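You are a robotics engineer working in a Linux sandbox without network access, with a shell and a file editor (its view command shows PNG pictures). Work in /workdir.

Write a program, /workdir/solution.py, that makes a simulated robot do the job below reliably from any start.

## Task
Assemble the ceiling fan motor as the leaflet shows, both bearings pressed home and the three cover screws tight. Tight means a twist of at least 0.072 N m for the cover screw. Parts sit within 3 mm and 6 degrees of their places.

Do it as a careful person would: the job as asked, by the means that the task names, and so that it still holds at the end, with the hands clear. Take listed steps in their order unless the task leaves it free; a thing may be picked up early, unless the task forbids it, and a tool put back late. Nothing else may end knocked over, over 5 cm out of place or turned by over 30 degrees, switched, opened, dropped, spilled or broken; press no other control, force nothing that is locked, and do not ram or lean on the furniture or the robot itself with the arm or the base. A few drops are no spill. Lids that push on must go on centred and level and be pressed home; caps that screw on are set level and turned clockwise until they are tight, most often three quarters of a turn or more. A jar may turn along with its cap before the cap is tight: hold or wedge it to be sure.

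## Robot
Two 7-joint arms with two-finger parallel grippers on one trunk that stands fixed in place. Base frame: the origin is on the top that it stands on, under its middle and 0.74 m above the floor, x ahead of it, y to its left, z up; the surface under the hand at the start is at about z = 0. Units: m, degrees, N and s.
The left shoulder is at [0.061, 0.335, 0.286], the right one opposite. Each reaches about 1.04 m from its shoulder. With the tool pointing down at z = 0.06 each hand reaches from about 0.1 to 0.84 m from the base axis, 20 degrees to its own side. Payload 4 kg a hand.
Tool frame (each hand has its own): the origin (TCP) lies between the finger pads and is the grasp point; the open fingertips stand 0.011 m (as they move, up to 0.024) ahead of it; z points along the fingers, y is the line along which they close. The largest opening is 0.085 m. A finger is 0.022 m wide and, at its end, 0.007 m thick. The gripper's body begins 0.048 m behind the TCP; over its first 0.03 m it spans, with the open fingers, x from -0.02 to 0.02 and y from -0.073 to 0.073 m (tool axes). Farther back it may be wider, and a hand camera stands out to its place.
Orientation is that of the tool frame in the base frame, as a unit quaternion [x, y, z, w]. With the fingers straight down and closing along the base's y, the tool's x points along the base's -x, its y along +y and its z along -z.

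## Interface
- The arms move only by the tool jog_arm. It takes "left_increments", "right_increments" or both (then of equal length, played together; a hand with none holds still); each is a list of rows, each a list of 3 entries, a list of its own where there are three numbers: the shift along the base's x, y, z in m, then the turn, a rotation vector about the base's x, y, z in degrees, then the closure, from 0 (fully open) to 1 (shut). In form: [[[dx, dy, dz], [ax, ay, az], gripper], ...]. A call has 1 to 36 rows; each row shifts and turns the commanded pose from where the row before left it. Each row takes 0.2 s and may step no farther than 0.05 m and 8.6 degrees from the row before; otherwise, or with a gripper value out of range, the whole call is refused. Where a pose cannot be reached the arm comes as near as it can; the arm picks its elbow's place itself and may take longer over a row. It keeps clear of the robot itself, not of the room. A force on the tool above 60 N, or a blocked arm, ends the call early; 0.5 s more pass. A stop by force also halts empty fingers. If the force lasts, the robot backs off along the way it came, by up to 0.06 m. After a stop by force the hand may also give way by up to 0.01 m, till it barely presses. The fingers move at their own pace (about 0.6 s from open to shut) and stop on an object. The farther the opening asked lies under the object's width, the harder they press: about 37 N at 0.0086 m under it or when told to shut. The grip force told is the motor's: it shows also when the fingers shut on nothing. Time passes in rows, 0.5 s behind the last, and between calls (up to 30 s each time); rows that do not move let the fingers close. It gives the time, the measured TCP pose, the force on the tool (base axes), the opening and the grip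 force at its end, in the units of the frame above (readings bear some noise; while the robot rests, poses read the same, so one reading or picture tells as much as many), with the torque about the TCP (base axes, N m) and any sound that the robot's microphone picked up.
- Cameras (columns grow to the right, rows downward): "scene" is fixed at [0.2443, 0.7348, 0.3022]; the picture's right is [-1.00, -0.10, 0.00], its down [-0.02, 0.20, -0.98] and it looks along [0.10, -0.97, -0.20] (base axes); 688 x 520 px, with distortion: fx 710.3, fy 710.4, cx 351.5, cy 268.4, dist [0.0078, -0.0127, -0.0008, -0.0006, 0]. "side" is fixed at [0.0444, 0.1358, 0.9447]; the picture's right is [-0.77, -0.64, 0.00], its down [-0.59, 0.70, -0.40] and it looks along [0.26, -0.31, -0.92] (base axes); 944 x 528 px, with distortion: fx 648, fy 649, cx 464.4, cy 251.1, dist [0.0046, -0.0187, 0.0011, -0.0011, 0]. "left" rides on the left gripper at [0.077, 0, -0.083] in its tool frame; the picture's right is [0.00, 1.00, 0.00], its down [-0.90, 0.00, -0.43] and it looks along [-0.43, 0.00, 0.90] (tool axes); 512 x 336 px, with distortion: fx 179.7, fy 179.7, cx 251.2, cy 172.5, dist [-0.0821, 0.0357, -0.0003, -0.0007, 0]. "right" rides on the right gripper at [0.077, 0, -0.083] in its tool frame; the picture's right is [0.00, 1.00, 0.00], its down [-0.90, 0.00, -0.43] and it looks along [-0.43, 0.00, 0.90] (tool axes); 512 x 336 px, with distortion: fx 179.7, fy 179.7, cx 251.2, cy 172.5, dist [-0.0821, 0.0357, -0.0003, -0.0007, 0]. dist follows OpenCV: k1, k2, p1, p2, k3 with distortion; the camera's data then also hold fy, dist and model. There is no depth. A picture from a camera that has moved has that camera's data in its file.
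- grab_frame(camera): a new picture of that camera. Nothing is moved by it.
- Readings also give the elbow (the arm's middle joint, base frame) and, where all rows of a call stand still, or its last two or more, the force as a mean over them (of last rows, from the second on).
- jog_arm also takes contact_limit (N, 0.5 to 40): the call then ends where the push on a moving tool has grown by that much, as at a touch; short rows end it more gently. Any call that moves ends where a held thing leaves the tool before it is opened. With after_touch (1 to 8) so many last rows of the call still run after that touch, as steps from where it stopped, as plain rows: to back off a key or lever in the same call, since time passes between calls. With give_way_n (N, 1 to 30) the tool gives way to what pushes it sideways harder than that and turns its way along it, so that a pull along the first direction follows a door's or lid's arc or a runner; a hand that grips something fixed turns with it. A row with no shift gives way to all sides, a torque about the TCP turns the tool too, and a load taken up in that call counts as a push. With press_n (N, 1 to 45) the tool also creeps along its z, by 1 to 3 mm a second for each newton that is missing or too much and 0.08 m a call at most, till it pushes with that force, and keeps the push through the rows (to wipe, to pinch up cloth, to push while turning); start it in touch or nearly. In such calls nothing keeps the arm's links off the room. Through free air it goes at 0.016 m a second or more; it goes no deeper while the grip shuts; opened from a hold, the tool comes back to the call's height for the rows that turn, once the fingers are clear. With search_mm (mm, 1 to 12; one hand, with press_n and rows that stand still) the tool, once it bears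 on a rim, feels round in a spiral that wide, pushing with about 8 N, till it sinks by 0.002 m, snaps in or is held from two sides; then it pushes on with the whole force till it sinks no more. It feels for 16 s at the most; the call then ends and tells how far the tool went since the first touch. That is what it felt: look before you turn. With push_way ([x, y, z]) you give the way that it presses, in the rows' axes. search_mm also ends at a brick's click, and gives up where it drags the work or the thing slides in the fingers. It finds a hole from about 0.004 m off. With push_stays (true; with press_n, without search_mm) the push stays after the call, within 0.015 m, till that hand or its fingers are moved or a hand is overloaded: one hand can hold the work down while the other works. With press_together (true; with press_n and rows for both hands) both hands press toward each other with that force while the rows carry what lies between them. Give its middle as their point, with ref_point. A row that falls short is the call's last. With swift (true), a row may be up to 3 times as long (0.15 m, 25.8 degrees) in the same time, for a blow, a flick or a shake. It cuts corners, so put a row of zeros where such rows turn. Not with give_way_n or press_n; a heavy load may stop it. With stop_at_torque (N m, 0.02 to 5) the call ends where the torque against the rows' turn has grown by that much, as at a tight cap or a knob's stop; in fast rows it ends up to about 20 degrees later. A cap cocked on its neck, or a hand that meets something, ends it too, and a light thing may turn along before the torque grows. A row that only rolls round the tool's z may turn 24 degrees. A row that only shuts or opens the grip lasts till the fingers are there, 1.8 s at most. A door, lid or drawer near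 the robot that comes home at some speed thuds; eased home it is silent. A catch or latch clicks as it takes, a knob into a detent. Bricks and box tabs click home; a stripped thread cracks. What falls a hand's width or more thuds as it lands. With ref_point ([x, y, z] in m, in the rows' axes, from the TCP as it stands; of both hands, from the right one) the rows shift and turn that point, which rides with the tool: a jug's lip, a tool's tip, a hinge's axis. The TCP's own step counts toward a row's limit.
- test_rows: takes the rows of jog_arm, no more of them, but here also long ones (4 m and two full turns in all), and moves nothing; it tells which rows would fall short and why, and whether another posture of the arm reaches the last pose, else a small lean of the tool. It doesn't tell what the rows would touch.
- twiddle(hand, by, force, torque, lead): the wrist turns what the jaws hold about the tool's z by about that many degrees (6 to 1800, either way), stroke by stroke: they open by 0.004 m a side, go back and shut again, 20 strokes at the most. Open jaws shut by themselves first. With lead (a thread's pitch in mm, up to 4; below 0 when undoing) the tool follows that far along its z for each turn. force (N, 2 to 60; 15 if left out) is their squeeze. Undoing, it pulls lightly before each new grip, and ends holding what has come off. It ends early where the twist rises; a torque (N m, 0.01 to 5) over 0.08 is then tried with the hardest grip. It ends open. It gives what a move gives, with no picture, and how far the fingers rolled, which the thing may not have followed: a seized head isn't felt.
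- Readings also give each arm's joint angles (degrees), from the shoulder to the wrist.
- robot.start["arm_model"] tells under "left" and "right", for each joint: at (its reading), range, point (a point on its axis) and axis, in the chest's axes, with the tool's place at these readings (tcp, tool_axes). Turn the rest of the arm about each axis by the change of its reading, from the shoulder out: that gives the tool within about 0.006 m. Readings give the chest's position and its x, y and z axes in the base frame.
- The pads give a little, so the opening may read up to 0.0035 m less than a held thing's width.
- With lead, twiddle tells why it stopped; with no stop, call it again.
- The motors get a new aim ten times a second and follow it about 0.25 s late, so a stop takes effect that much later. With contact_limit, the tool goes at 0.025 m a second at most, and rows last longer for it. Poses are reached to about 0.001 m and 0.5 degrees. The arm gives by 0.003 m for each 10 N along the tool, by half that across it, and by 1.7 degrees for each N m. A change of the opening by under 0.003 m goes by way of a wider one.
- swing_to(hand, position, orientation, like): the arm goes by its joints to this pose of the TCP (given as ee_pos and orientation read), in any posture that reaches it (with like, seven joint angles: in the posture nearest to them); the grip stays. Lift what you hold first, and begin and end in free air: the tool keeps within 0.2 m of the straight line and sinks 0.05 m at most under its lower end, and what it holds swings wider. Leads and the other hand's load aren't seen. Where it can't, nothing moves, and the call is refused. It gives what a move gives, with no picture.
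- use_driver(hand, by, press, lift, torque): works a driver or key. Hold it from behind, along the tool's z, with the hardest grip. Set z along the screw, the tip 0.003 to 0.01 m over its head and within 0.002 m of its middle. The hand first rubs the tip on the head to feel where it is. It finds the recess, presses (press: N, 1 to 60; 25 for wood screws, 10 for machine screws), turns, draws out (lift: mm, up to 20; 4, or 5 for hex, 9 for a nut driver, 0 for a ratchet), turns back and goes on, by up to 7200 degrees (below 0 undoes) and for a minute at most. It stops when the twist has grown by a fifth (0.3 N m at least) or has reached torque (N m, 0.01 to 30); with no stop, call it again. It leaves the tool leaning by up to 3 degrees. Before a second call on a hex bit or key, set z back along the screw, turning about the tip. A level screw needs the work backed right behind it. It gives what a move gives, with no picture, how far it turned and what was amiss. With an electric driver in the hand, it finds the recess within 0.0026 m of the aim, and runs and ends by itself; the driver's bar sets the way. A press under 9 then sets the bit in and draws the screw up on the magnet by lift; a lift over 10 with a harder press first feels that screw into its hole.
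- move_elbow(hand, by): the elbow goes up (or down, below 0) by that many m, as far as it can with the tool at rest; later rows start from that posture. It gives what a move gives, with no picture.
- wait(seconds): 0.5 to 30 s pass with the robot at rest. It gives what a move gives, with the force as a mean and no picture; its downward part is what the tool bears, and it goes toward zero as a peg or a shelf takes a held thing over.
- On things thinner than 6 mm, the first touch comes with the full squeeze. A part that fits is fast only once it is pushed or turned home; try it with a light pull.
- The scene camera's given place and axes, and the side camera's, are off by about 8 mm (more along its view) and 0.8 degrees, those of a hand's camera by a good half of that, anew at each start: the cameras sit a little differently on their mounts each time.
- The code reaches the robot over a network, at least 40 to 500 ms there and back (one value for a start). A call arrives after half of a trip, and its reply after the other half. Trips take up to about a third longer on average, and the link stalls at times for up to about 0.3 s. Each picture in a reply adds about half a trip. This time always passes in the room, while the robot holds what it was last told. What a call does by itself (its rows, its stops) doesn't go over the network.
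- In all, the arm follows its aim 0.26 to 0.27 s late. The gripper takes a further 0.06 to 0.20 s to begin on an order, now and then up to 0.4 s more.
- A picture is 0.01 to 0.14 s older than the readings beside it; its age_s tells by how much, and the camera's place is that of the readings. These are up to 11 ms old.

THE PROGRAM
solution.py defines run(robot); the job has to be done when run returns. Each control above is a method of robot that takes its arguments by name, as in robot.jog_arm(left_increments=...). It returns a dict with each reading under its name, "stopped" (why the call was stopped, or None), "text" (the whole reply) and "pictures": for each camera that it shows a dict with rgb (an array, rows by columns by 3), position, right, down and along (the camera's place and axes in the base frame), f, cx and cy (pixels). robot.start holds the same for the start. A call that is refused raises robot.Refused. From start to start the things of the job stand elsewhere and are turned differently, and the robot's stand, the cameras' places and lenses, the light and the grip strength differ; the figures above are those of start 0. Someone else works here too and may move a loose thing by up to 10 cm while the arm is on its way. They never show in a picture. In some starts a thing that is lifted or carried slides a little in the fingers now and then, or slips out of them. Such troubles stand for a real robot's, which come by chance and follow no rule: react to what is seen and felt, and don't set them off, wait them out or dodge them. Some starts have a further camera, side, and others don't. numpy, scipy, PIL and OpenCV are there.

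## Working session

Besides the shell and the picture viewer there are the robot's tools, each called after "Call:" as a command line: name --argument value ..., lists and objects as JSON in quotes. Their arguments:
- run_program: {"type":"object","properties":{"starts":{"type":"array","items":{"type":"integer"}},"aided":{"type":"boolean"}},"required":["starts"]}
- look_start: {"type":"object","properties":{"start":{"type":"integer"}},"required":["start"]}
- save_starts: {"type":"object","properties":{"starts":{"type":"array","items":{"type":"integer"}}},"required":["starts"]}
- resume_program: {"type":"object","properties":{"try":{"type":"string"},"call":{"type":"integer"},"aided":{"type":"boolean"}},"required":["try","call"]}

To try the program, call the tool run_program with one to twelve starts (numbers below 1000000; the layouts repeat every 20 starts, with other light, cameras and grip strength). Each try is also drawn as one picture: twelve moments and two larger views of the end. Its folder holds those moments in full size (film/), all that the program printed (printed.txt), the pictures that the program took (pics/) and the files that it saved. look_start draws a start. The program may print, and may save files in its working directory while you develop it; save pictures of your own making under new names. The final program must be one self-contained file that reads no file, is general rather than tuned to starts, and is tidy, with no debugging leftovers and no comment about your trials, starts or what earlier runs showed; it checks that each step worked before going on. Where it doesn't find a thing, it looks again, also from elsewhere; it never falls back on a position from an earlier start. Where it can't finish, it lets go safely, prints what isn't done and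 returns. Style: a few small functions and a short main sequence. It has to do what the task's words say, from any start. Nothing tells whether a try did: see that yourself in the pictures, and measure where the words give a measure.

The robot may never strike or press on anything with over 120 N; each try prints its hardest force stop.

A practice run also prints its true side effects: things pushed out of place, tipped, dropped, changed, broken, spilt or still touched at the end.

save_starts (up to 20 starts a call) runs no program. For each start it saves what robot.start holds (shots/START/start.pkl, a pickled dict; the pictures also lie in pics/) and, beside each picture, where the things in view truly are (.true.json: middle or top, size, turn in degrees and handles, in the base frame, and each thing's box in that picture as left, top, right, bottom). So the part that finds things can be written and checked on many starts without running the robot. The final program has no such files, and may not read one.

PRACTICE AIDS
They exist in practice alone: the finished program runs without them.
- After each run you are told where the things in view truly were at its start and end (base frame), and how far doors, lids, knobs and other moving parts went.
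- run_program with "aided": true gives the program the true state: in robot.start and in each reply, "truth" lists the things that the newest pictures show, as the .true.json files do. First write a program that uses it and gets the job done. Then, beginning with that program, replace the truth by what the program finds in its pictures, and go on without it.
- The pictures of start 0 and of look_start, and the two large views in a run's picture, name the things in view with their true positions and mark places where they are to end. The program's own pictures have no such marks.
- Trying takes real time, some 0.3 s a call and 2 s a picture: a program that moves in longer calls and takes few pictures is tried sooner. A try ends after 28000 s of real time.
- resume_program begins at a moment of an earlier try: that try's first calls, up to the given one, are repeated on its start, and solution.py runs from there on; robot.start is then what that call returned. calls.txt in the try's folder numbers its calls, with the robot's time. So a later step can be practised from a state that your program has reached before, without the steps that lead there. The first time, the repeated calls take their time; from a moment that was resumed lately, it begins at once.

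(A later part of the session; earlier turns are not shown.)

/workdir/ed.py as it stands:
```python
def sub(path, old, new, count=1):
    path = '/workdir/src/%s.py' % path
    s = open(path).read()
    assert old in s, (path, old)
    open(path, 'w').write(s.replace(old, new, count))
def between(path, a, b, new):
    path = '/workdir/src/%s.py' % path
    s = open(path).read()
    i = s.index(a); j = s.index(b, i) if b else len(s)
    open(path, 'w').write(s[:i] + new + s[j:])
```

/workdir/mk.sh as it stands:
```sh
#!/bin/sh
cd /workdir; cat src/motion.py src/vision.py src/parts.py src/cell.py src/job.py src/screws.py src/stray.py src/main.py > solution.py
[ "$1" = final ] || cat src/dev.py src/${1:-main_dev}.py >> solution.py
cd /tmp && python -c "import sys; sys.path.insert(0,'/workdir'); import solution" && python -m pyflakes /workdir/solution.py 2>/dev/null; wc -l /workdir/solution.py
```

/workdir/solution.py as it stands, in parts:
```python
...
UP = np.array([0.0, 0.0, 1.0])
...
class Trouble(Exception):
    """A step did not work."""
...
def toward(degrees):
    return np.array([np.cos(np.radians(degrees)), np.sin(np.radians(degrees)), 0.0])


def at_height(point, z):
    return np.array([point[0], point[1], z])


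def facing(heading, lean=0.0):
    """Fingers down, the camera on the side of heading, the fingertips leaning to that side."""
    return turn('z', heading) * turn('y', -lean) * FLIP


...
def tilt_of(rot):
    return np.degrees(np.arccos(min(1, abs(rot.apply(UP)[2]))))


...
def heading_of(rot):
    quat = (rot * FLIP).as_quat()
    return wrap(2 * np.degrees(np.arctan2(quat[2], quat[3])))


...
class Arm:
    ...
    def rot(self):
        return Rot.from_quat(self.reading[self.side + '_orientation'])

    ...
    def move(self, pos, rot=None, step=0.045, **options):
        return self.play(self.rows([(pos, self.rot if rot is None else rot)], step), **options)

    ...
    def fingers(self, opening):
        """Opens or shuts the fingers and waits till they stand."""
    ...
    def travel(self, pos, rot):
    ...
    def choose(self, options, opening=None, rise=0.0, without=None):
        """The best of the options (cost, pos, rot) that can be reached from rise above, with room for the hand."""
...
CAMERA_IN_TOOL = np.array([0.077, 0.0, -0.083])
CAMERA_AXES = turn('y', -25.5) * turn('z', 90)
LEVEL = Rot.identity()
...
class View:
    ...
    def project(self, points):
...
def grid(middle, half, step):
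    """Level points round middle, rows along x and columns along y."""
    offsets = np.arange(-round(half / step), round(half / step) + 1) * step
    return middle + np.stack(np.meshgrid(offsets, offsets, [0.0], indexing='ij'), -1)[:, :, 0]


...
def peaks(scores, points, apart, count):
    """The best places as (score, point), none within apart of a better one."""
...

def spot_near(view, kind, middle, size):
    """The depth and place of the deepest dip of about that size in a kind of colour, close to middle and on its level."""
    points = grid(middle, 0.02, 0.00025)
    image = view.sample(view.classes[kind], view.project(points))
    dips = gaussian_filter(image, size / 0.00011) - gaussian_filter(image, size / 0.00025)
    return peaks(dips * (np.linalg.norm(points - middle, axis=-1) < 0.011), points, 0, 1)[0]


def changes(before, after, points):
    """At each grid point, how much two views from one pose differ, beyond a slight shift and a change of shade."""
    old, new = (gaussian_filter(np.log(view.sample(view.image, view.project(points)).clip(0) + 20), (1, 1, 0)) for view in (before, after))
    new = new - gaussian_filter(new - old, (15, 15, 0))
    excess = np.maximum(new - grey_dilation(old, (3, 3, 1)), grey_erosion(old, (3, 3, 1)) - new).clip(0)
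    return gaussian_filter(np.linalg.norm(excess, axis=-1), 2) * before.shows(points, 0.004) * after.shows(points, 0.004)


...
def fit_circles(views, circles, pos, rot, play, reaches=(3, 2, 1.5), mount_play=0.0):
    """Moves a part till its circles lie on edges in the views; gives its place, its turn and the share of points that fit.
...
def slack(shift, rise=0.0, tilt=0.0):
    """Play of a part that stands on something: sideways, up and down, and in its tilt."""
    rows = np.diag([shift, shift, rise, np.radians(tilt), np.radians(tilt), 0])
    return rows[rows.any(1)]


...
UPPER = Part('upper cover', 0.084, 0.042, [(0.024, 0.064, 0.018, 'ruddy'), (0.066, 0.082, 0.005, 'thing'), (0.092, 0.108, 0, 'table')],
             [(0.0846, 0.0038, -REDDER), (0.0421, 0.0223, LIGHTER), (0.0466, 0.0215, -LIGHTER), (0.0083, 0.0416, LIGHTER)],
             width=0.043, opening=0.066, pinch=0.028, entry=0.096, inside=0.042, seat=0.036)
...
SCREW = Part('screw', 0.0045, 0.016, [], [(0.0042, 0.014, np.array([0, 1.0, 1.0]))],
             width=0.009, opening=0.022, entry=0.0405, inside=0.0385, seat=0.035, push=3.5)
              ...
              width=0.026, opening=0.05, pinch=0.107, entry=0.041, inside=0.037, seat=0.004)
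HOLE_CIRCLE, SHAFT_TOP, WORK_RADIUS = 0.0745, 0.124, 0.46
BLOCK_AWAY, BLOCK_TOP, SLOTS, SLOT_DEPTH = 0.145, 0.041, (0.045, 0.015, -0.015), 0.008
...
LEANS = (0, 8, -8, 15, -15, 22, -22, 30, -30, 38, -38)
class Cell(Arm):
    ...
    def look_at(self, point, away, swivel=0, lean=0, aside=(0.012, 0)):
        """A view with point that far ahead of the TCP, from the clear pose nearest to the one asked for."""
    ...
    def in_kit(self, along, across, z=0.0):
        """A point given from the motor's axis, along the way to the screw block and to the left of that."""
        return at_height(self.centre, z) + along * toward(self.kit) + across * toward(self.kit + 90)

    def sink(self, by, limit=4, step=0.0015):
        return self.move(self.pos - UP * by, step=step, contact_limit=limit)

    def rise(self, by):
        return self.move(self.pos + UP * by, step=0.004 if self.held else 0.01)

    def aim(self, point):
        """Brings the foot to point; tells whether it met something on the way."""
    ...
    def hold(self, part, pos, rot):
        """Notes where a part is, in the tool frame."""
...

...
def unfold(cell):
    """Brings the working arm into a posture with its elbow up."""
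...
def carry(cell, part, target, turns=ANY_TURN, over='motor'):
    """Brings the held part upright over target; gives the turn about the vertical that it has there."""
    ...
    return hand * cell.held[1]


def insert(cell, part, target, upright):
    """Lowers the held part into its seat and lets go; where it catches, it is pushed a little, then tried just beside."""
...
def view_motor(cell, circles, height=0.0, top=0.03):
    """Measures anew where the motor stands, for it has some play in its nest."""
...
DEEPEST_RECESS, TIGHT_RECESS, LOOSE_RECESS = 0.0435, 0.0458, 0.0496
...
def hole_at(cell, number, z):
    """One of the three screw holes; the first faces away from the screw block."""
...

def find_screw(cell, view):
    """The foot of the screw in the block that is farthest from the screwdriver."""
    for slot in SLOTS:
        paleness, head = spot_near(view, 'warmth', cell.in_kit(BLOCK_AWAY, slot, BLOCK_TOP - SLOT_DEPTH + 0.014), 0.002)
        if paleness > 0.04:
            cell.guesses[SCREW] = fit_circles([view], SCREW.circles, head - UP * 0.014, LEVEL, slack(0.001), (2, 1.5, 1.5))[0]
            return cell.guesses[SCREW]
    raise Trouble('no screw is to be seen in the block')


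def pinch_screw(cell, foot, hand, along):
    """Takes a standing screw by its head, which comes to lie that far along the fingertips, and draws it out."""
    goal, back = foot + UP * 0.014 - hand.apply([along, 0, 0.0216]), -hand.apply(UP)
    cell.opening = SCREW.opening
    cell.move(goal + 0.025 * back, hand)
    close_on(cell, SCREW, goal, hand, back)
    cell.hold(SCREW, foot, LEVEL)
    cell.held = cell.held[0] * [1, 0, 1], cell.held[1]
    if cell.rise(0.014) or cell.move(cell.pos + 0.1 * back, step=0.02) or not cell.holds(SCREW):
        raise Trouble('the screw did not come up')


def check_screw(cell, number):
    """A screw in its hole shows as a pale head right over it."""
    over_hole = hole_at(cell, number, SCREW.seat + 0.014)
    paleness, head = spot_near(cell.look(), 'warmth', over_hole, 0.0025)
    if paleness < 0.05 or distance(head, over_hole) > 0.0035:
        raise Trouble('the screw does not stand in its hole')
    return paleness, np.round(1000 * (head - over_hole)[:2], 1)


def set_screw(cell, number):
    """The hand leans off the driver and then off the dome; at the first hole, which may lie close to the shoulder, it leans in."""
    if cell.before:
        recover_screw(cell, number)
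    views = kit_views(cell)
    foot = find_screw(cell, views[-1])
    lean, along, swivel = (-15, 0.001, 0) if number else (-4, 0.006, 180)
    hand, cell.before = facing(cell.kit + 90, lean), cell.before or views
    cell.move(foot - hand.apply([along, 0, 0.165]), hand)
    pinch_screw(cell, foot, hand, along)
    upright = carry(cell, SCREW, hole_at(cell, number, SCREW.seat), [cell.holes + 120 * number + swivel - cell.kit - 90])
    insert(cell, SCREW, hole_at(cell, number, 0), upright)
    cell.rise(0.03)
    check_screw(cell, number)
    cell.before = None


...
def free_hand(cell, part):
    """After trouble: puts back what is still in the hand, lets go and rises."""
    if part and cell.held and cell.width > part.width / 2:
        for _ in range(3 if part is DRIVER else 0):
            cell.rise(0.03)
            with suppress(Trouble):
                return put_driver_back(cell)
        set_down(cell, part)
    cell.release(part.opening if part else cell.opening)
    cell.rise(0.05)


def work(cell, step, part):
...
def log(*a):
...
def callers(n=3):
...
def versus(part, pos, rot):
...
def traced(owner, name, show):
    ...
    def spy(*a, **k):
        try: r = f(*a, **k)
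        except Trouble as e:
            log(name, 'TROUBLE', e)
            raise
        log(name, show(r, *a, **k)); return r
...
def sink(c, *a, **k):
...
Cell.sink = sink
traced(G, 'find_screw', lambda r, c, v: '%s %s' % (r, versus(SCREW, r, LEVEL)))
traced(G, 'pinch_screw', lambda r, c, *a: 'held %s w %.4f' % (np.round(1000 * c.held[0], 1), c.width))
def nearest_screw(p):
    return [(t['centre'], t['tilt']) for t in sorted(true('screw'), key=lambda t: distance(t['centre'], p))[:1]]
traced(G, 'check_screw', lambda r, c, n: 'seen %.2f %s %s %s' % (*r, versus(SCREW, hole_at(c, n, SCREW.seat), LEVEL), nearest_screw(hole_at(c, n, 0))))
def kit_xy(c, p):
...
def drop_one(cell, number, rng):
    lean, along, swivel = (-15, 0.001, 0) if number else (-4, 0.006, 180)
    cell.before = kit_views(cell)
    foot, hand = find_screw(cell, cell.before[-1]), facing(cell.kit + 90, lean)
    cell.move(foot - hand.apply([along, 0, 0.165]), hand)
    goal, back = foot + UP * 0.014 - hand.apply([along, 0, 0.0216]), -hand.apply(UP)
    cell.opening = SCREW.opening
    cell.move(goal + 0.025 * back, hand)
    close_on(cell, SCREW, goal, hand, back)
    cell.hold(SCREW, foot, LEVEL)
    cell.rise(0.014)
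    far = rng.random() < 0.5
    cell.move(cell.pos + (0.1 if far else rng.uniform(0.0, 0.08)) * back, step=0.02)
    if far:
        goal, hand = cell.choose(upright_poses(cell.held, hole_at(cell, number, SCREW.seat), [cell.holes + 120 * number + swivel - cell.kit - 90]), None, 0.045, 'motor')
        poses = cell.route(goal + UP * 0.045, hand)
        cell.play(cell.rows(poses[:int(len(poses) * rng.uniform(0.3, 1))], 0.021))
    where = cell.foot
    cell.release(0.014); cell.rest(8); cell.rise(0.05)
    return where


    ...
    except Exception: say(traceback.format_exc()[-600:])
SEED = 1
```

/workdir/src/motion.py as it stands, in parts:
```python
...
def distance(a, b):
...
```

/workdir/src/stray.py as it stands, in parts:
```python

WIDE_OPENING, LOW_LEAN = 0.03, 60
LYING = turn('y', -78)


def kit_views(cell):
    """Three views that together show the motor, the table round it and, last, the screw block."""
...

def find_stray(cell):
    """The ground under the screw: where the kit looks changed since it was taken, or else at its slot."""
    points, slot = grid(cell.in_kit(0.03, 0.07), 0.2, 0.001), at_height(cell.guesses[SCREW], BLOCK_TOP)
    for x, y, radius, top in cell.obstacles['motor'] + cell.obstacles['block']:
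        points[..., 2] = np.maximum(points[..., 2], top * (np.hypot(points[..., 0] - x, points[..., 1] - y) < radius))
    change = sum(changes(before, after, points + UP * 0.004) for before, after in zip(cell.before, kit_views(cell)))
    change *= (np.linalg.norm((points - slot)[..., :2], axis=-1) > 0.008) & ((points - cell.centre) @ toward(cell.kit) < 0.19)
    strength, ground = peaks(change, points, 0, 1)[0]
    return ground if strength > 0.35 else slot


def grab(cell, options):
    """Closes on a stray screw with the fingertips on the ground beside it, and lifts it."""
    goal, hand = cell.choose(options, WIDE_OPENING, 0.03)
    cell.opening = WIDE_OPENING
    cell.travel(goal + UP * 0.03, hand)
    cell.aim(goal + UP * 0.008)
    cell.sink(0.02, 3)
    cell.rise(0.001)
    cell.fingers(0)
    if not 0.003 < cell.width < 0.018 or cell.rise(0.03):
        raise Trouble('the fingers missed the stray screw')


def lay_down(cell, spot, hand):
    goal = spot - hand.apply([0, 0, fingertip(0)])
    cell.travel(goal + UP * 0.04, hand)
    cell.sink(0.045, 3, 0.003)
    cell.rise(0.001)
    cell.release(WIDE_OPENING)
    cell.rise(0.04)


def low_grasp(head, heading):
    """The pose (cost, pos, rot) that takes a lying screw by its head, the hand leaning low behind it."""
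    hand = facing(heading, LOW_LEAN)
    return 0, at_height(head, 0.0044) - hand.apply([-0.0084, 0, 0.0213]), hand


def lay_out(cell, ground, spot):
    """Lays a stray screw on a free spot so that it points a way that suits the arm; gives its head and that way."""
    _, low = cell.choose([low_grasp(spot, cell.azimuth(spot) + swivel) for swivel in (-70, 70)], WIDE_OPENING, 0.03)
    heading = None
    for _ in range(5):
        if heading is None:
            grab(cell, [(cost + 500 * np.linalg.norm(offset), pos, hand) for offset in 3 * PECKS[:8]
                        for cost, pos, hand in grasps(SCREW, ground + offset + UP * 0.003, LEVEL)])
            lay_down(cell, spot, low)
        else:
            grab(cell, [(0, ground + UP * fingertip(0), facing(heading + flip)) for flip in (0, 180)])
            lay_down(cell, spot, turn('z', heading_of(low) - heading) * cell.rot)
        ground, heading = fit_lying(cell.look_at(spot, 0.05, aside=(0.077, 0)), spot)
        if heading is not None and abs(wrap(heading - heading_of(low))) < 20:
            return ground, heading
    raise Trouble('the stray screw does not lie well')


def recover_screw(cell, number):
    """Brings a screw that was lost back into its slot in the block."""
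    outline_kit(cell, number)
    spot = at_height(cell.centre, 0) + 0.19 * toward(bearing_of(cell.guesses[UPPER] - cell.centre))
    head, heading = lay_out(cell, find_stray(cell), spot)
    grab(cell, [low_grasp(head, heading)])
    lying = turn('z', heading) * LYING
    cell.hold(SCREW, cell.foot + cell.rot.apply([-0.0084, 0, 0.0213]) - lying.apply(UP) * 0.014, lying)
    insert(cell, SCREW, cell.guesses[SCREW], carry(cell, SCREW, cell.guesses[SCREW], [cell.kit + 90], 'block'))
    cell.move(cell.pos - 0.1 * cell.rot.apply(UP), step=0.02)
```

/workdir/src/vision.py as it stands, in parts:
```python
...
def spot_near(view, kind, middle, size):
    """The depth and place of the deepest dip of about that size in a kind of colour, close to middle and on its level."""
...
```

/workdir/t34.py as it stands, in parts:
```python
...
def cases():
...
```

View /workdir/v/a.png

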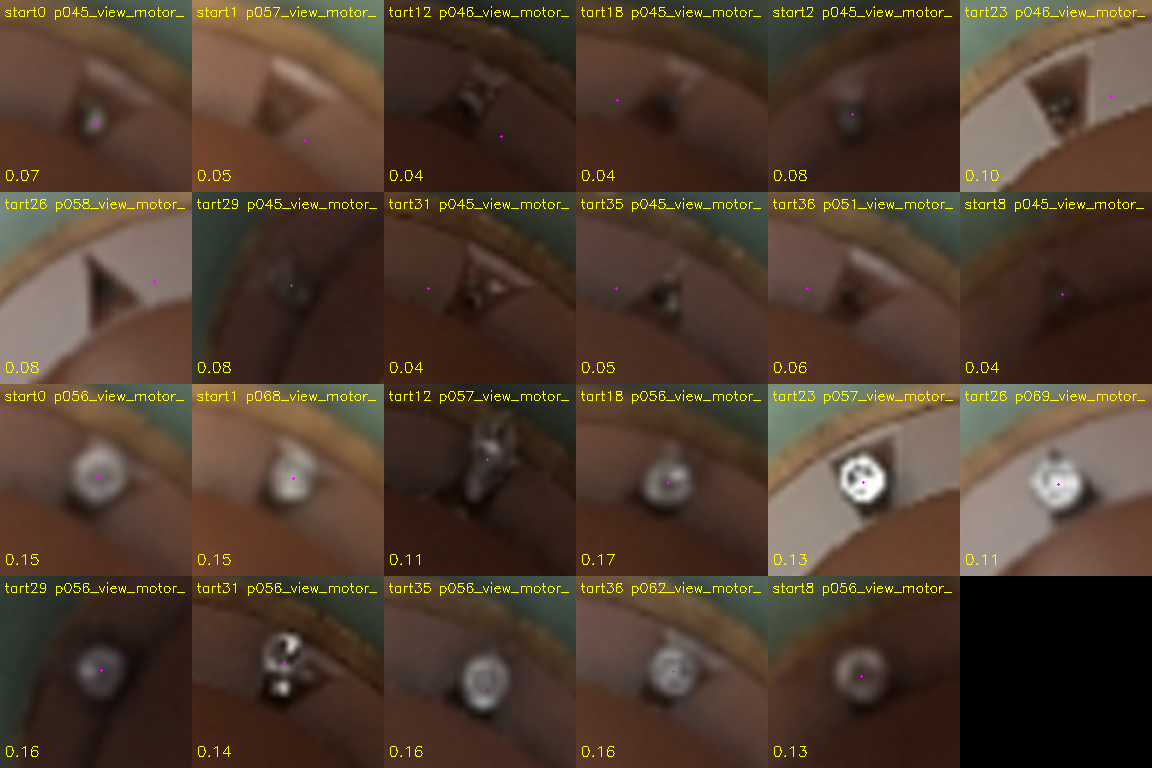

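```bash
cd /workdir && cat > t35.py <<'EOF'
from t34 import *
for v,p,sc in cases():
    if sc and 'tighten' in v.tag+'tighten' and any(t['tilt']>0 for t in sc):
        s,h=spot_near(v,'warmth',p,0.0025); print(v.tag,[(t['tilt'],t['centre'][2]) for t in sc],'%.2f'%s,np.round(1000*distance(h,p),1))
EOF
python t35.py; grep -h "set screw\|check_screw" runs/023_start31/log.txt | cut -c1-170;  grep -B12 "missed the screw" runs/026_start2/log.txt | cut -c1-200 | head -60
```

```text
tart12 p057_view_motor_ [(44, 0.045)] 0.11 4.1
tart12 p062_view_motor_ [(90, 0.044)] 0.11 2.6
tart31 p056_view_motor_ [(26, 0.043)] 0.14 2.0
 637.9 #397 p049_check_screw_set_screw_logged_work
 637.9 check_screw seen 0.92 err [-0.3 -1.3  0. ] tilt 0.0/0 [([0.286, -0.079, 0.043], 0)]
 637.9 ===== set screw 1 True None call 397 real 816
 689.6 #431 p052_check_screw_set_screw_logged_work
 689.6 check_screw seen 0.83 err [-0.6 -0.9  0. ] tilt 0.0/24 [([0.398, -0.144, 0.043], 24)]
 689.6 ===== set screw 2 True None call 431 real 891
 742.3 #467 p055_check_screw_set_screw_logged_work
 742.3 check_screw seen 0.92 err [-0.5  0.1  0. ] tilt 0.0/0 [([0.398, -0.016, 0.043], 0)]
 742.3 ===== set screw 3 True None call 467 real 981
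 423.5    sunk: foot [ 0.5025 -0.3337  0.0395] F [-1.1, 0.5, -0.1] T [0.01, 0.02, 0.0]
 428.1 aim miss [-0.1 -0.1 -0.7]
 429.8    sunk: foot [ 0.5037 -0.3355  0.0341] F [-0.5, -2.8, 0.6] T [-0.02, 0.01, -0.01]
 431.9 insert screw
 433.5 recover_screw done
 440.3 #320 p043_kit_views_set_screw_run
 447.2 #323 p044_kit_views_set_screw_run
 450.5 #326 p045_kit_views_set_screw_run
 450.5 fit_circles ['find_screw'] shift [0. 0. 0.] tilt 0.0 q 1.00
 450.5 find_screw [ 0.504  -0.3347  0.033 ] err [-1.   0.3  0. ] tilt 0.0/0
 457.8 aim miss [-0.2 -1.  -0.8]
 462.0 aim miss [-0.4 -0.3  0.1]
 464.3 close_on TROUBLE the fingers missed the screw
 464.3 pinch_screw TROUBLE the fingers missed the screw
 464.3 >>> 0 Trouble the fingers missed the screw
```

```bash
cd /workdir && cp -r src old/src026 && cat > /tmp/e.py <<'EOF'
import sys; sys.path.insert(0,'/workdir')
from ed import *
sub('vision', '''def spot_near(view, kind, middle, size):
    """The depth and place of the deepest dip of about that size in a kind of colour, close to middle and on its level."""''',
'''def spot_near(view, kind, middle, size, within=0.011):
    """The depth and place of the deepest dip of about that size in a kind of colour, close to middle and on its level."""''')
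sub('vision', "axis=-1) < 0.011), points, 0, 1)[0]", "axis=-1) < within), points, 0, 1)[0]")
between('screws', 'def find_screw', 'def pinch_screw', '''def find_screw(cell, view, slot):
    """The foot of the screw that stands in that slot of the block."""
    paleness, head = spot_near(view, 'warmth', cell.in_kit(BLOCK_AWAY, slot, BLOCK_TOP - SLOT_DEPTH + HEAD), 0.002)
    if paleness < 0.04:
        raise Trouble('the screw is not to be seen in the block')
    cell.guesses[SCREW] = fit_circles([view], SCREW.circles, head - UP * HEAD, LEVEL, slack(0.001), (2, 1.5, 1.5))[0]
    return cell.guesses[SCREW]


''')
sub('screws', "foot + UP * 0.014 - hand.apply([along, 0, 0.0216])", "foot + UP * HEAD - hand.apply([along, 0, 0.0214])")
between('screws', 'def check_screw', 'def set_screw', '''def check_screw(cell, number):
    """Seen from straight above, a screw that stands in its hole covers it with its pale head."""
    over_hole = hole_at(cell, number, LOOSE_RECESS)
    paleness, head = spot_near(cell.look_at(over_hole, 0.1, aside=UNDER_CAMERA), 'warmth', over_hole, 0.0025, 0.006)
    if paleness < 0.085 or distance(head, over_hole) > 0.0045:
        raise Trouble('the screw does not stand in its hole')


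''')
sub('screws', '''    foot = find_screw(cell, views[-1])
    lean, along, swivel = (-15, 0.001, 0) if number else (-4, 0.006, 180)
    hand, cell.before = facing(cell.kit + 90, lean), cell.before or views
''', '''    foot = find_screw(cell, views[-1], SLOTS[number])
    lean, along, swivel = (-15, 0.001, 0) if number else (-4, 0.006, 180)
    hand, cell.before = facing(cell.kit + 90, lean), views
''')
sub('parts', "HOLE_CIRCLE, SHAFT_TOP, WORK_RADIUS = 0.0745, 0.124, 0.46", "HEAD, HOLE_CIRCLE, SHAFT_TOP, WORK_RADIUS = 0.014, 0.0745, 0.124, 0.46")
sub('vision', "CAMERA_AXES =", "UNDER_CAMERA = CAMERA_IN_TOOL[:2]\nCAMERA_AXES =")
sub('stray', "WIDE_OPENING, LOW_LEAN = 0.03, 60\n", "WIDE_OPENING, LOW_LEAN = 0.03, 60\nLOW_PINCH = np.array([-0.0079, 0, 0.0212])\n")
between('stray', 'def find_stray', 'def lay_down', '''def find_stray(cell):
    """The ground under the screw: where the kit looks changed since it was taken, or else at its slot."""
    points, slot = grid(cell.in_kit(0.03, 0.07), 0.2, 0.001), at_height(cell.guesses[SCREW], BLOCK_TOP)
    for x, y, radius, top in cell.obstacles['motor'] + cell.obstacles['block']:
        points[..., 2] = np.maximum(points[..., 2], top * (np.hypot(points[..., 0] - x, points[..., 1] - y) < radius))
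    raised, change = points + UP * 0.004, 0.0
    for before, after in zip(cell.before, kit_views(cell)):
        off_slot = np.linalg.norm(after.project(raised) - after.project(slot + UP * 0.005), axis=-1) > 5
        change = change + changes(before, after, raised) * off_slot
    strength, ground = peaks(change * ((points - cell.centre) @ toward(cell.kit) < 0.19), points, 0, 1)[0]
    return ground if strength > 0.35 else slot


def grab(cell, options):
    """Closes on a stray screw with the fingertips on the ground beside it, and lifts it."""
    goal, hand = cell.choose(options, WIDE_OPENING, 0.03)
    cell.opening = WIDE_OPENING
    cell.travel(goal + UP * 0.03, hand)
    cell.aim(goal + UP * 0.008)
    cell.sink(0.02, 3)
    cell.rise(0.001)
    cell.fingers(0)
    if not 0.003 < cell.width < 0.018 or cell.move(cell.pos + UP * 0.03, step=0.004, contact_limit=5):
        raise Trouble('the fingers did not get the stray screw')


''')
sub('stray', '''    cell.rise(0.04)

''', '''    cell.rise(0.04)
    if tilt_of(hand) > max(LEANS):
        unfold(cell)

''')
sub('stray', "hand.apply([-0.0084, 0, 0.0213]), hand", "hand.apply(LOW_PINCH), hand")
sub('stray', "for swivel in (-70, 70)]", "for swivel in (-62, 62)]")
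sub('stray', "[(cost + 500 *", "[(0.3 * cost + 500 *")
sub('stray', "aside=(0.077, 0)", "aside=UNDER_CAMERA")
sub('stray', "heading_of(low))) < 20", "heading_of(low))) < 15")
between('stray', "    cell.hold(SCREW, cell.foot", None, '''    cell.hold(SCREW, cell.foot + cell.rot.apply(LOW_PINCH) - lying.apply(UP) * HEAD, lying)
    unfold(cell)
    insert(cell, SCREW, cell.guesses[SCREW], carry(cell, SCREW, cell.guesses[SCREW], [cell.kit + 90], 'block'))
    cell.move(cell.pos - 0.1 * cell.rot.apply(UP), step=0.02)
    view_motor(cell, UPPER.circles, UPPER.seat, 0.075)
''')
sub('main', "    cell.rise(0.05)\n", "    cell.rise(0.05)\n    unfold(cell)\n")
sub('dev', "traced(G, 'find_screw', lambda r, c, v:", "traced(G, 'find_screw', lambda r, c, v, s:")
sub('dev', "lambda r, c, n: 'seen %.2f %s %s %s' % (*r, versus(SCREW, hole_at(c, n, SCREW.seat), LEVEL), nearest_screw(hole_at(c, n, 0))))",
 "lambda r, c, n: '%s %s' % (versus(SCREW, hole_at(c, n, SCREW.seat), LEVEL), nearest_screw(hole_at(c, n, 0))))\ntraced(G, 'spot_near', lambda r, v, k, m, *a: '%s %.3f %s' % (callers(1), r[0], np.round(1000 * (r[1] - m)[:2], 1)))")
sub('dev', "log(name, 'TROUBLE', e)", "log(name, 'TROUBLE', e, 'w', CELL[0].width)")
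sub('main_drop', "find_screw(cell, cell.before[-1])", "find_screw(cell, cell.before[-1], SLOTS[number])")
sub('main_drop', "SEED = 1", "SEED = 2")
EOF
python /tmp/e.py && ./mk.sh main_drop && python lint.py solution.py | grep -v "unused local"; cat src/stray.py | sed -n 50,100p
```

```text
1547 /workdir/solution.py
unused globals ['functools', 'partial', 'restore', 'show', 'tighten']


def lay_down(cell, spot, hand):
    goal = spot - hand.apply([0, 0, fingertip(0)])
    cell.travel(goal + UP * 0.04, hand)
    cell.sink(0.045, 3, 0.003)
    cell.rise(0.001)
    cell.release(WIDE_OPENING)
    cell.rise(0.04)
    if tilt_of(hand) > max(LEANS):
        unfold(cell)


def low_grasp(head, heading):
    """The pose (cost, pos, rot) that takes a lying screw by its head, the hand leaning low behind it."""
    hand = facing(heading, LOW_LEAN)
    return 0, at_height(head, 0.0044) - hand.apply(LOW_PINCH), hand


def lay_out(cell, ground, spot):
    """Lays a stray screw on a free spot so that it points a way that suits the arm; gives its head and that way."""
    _, low = cell.choose([low_grasp(spot, cell.azimuth(spot) + swivel) for swivel in (-62, 62)], WIDE_OPENING, 0.03)
    heading = None
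    for _ in range(5):
        if heading is None:
            grab(cell, [(0.3 * cost + 500 * np.linalg.norm(offset), pos, hand) for offset in 3 * PECKS[:8]
                        for cost, pos, hand in grasps(SCREW, ground + offset + UP * 0.003, LEVEL)])
            lay_down(cell, spot, low)
        else:
            grab(cell, [(0, ground + UP * fingertip(0), facing(heading + flip)) for flip in (0, 180)])
            lay_down(cell, spot, turn('z', heading_of(low) - heading) * cell.rot)
        ground, heading = fit_lying(cell.look_at(spot, 0.05, aside=UNDER_CAMERA), spot)
        if heading is not None and abs(wrap(heading - heading_of(low))) < 15:
            return ground, heading
    raise Trouble('the stray screw does not lie well')


def recover_screw(cell, number):
    """Brings a screw that was lost back into its slot in the block."""
    outline_kit(cell, number)
    spot = at_height(cell.centre, 0) + 0.19 * toward(bearing_of(cell.guesses[UPPER] - cell.centre))
    head, heading = lay_out(cell, find_stray(cell), spot)
    grab(cell, [low_grasp(head, heading)])
    lying = turn('z', heading) * LYING
    cell.hold(SCREW, cell.foot + cell.rot.apply(LOW_PINCH) - lying.apply(UP) * HEAD, lying)
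    unfold(cell)
    insert(cell, SCREW, cell.guesses[SCREW], carry(cell, SCREW, cell.guesses[SCREW], [cell.kit + 90], 'block'))
    cell.move(cell.pos - 0.1 * cell.rot.apply(UP), step=0.02)
    view_motor(cell, UPPER.circles, UPPER.seat, 0.075)
```

```bash
cd /workdir && python - <<'EOF'
from ed import *
sub('screws', "0.0214", "0.0216")
EOF
./mk.sh main_drop
```

```text
1547 /workdir/solution.py
```

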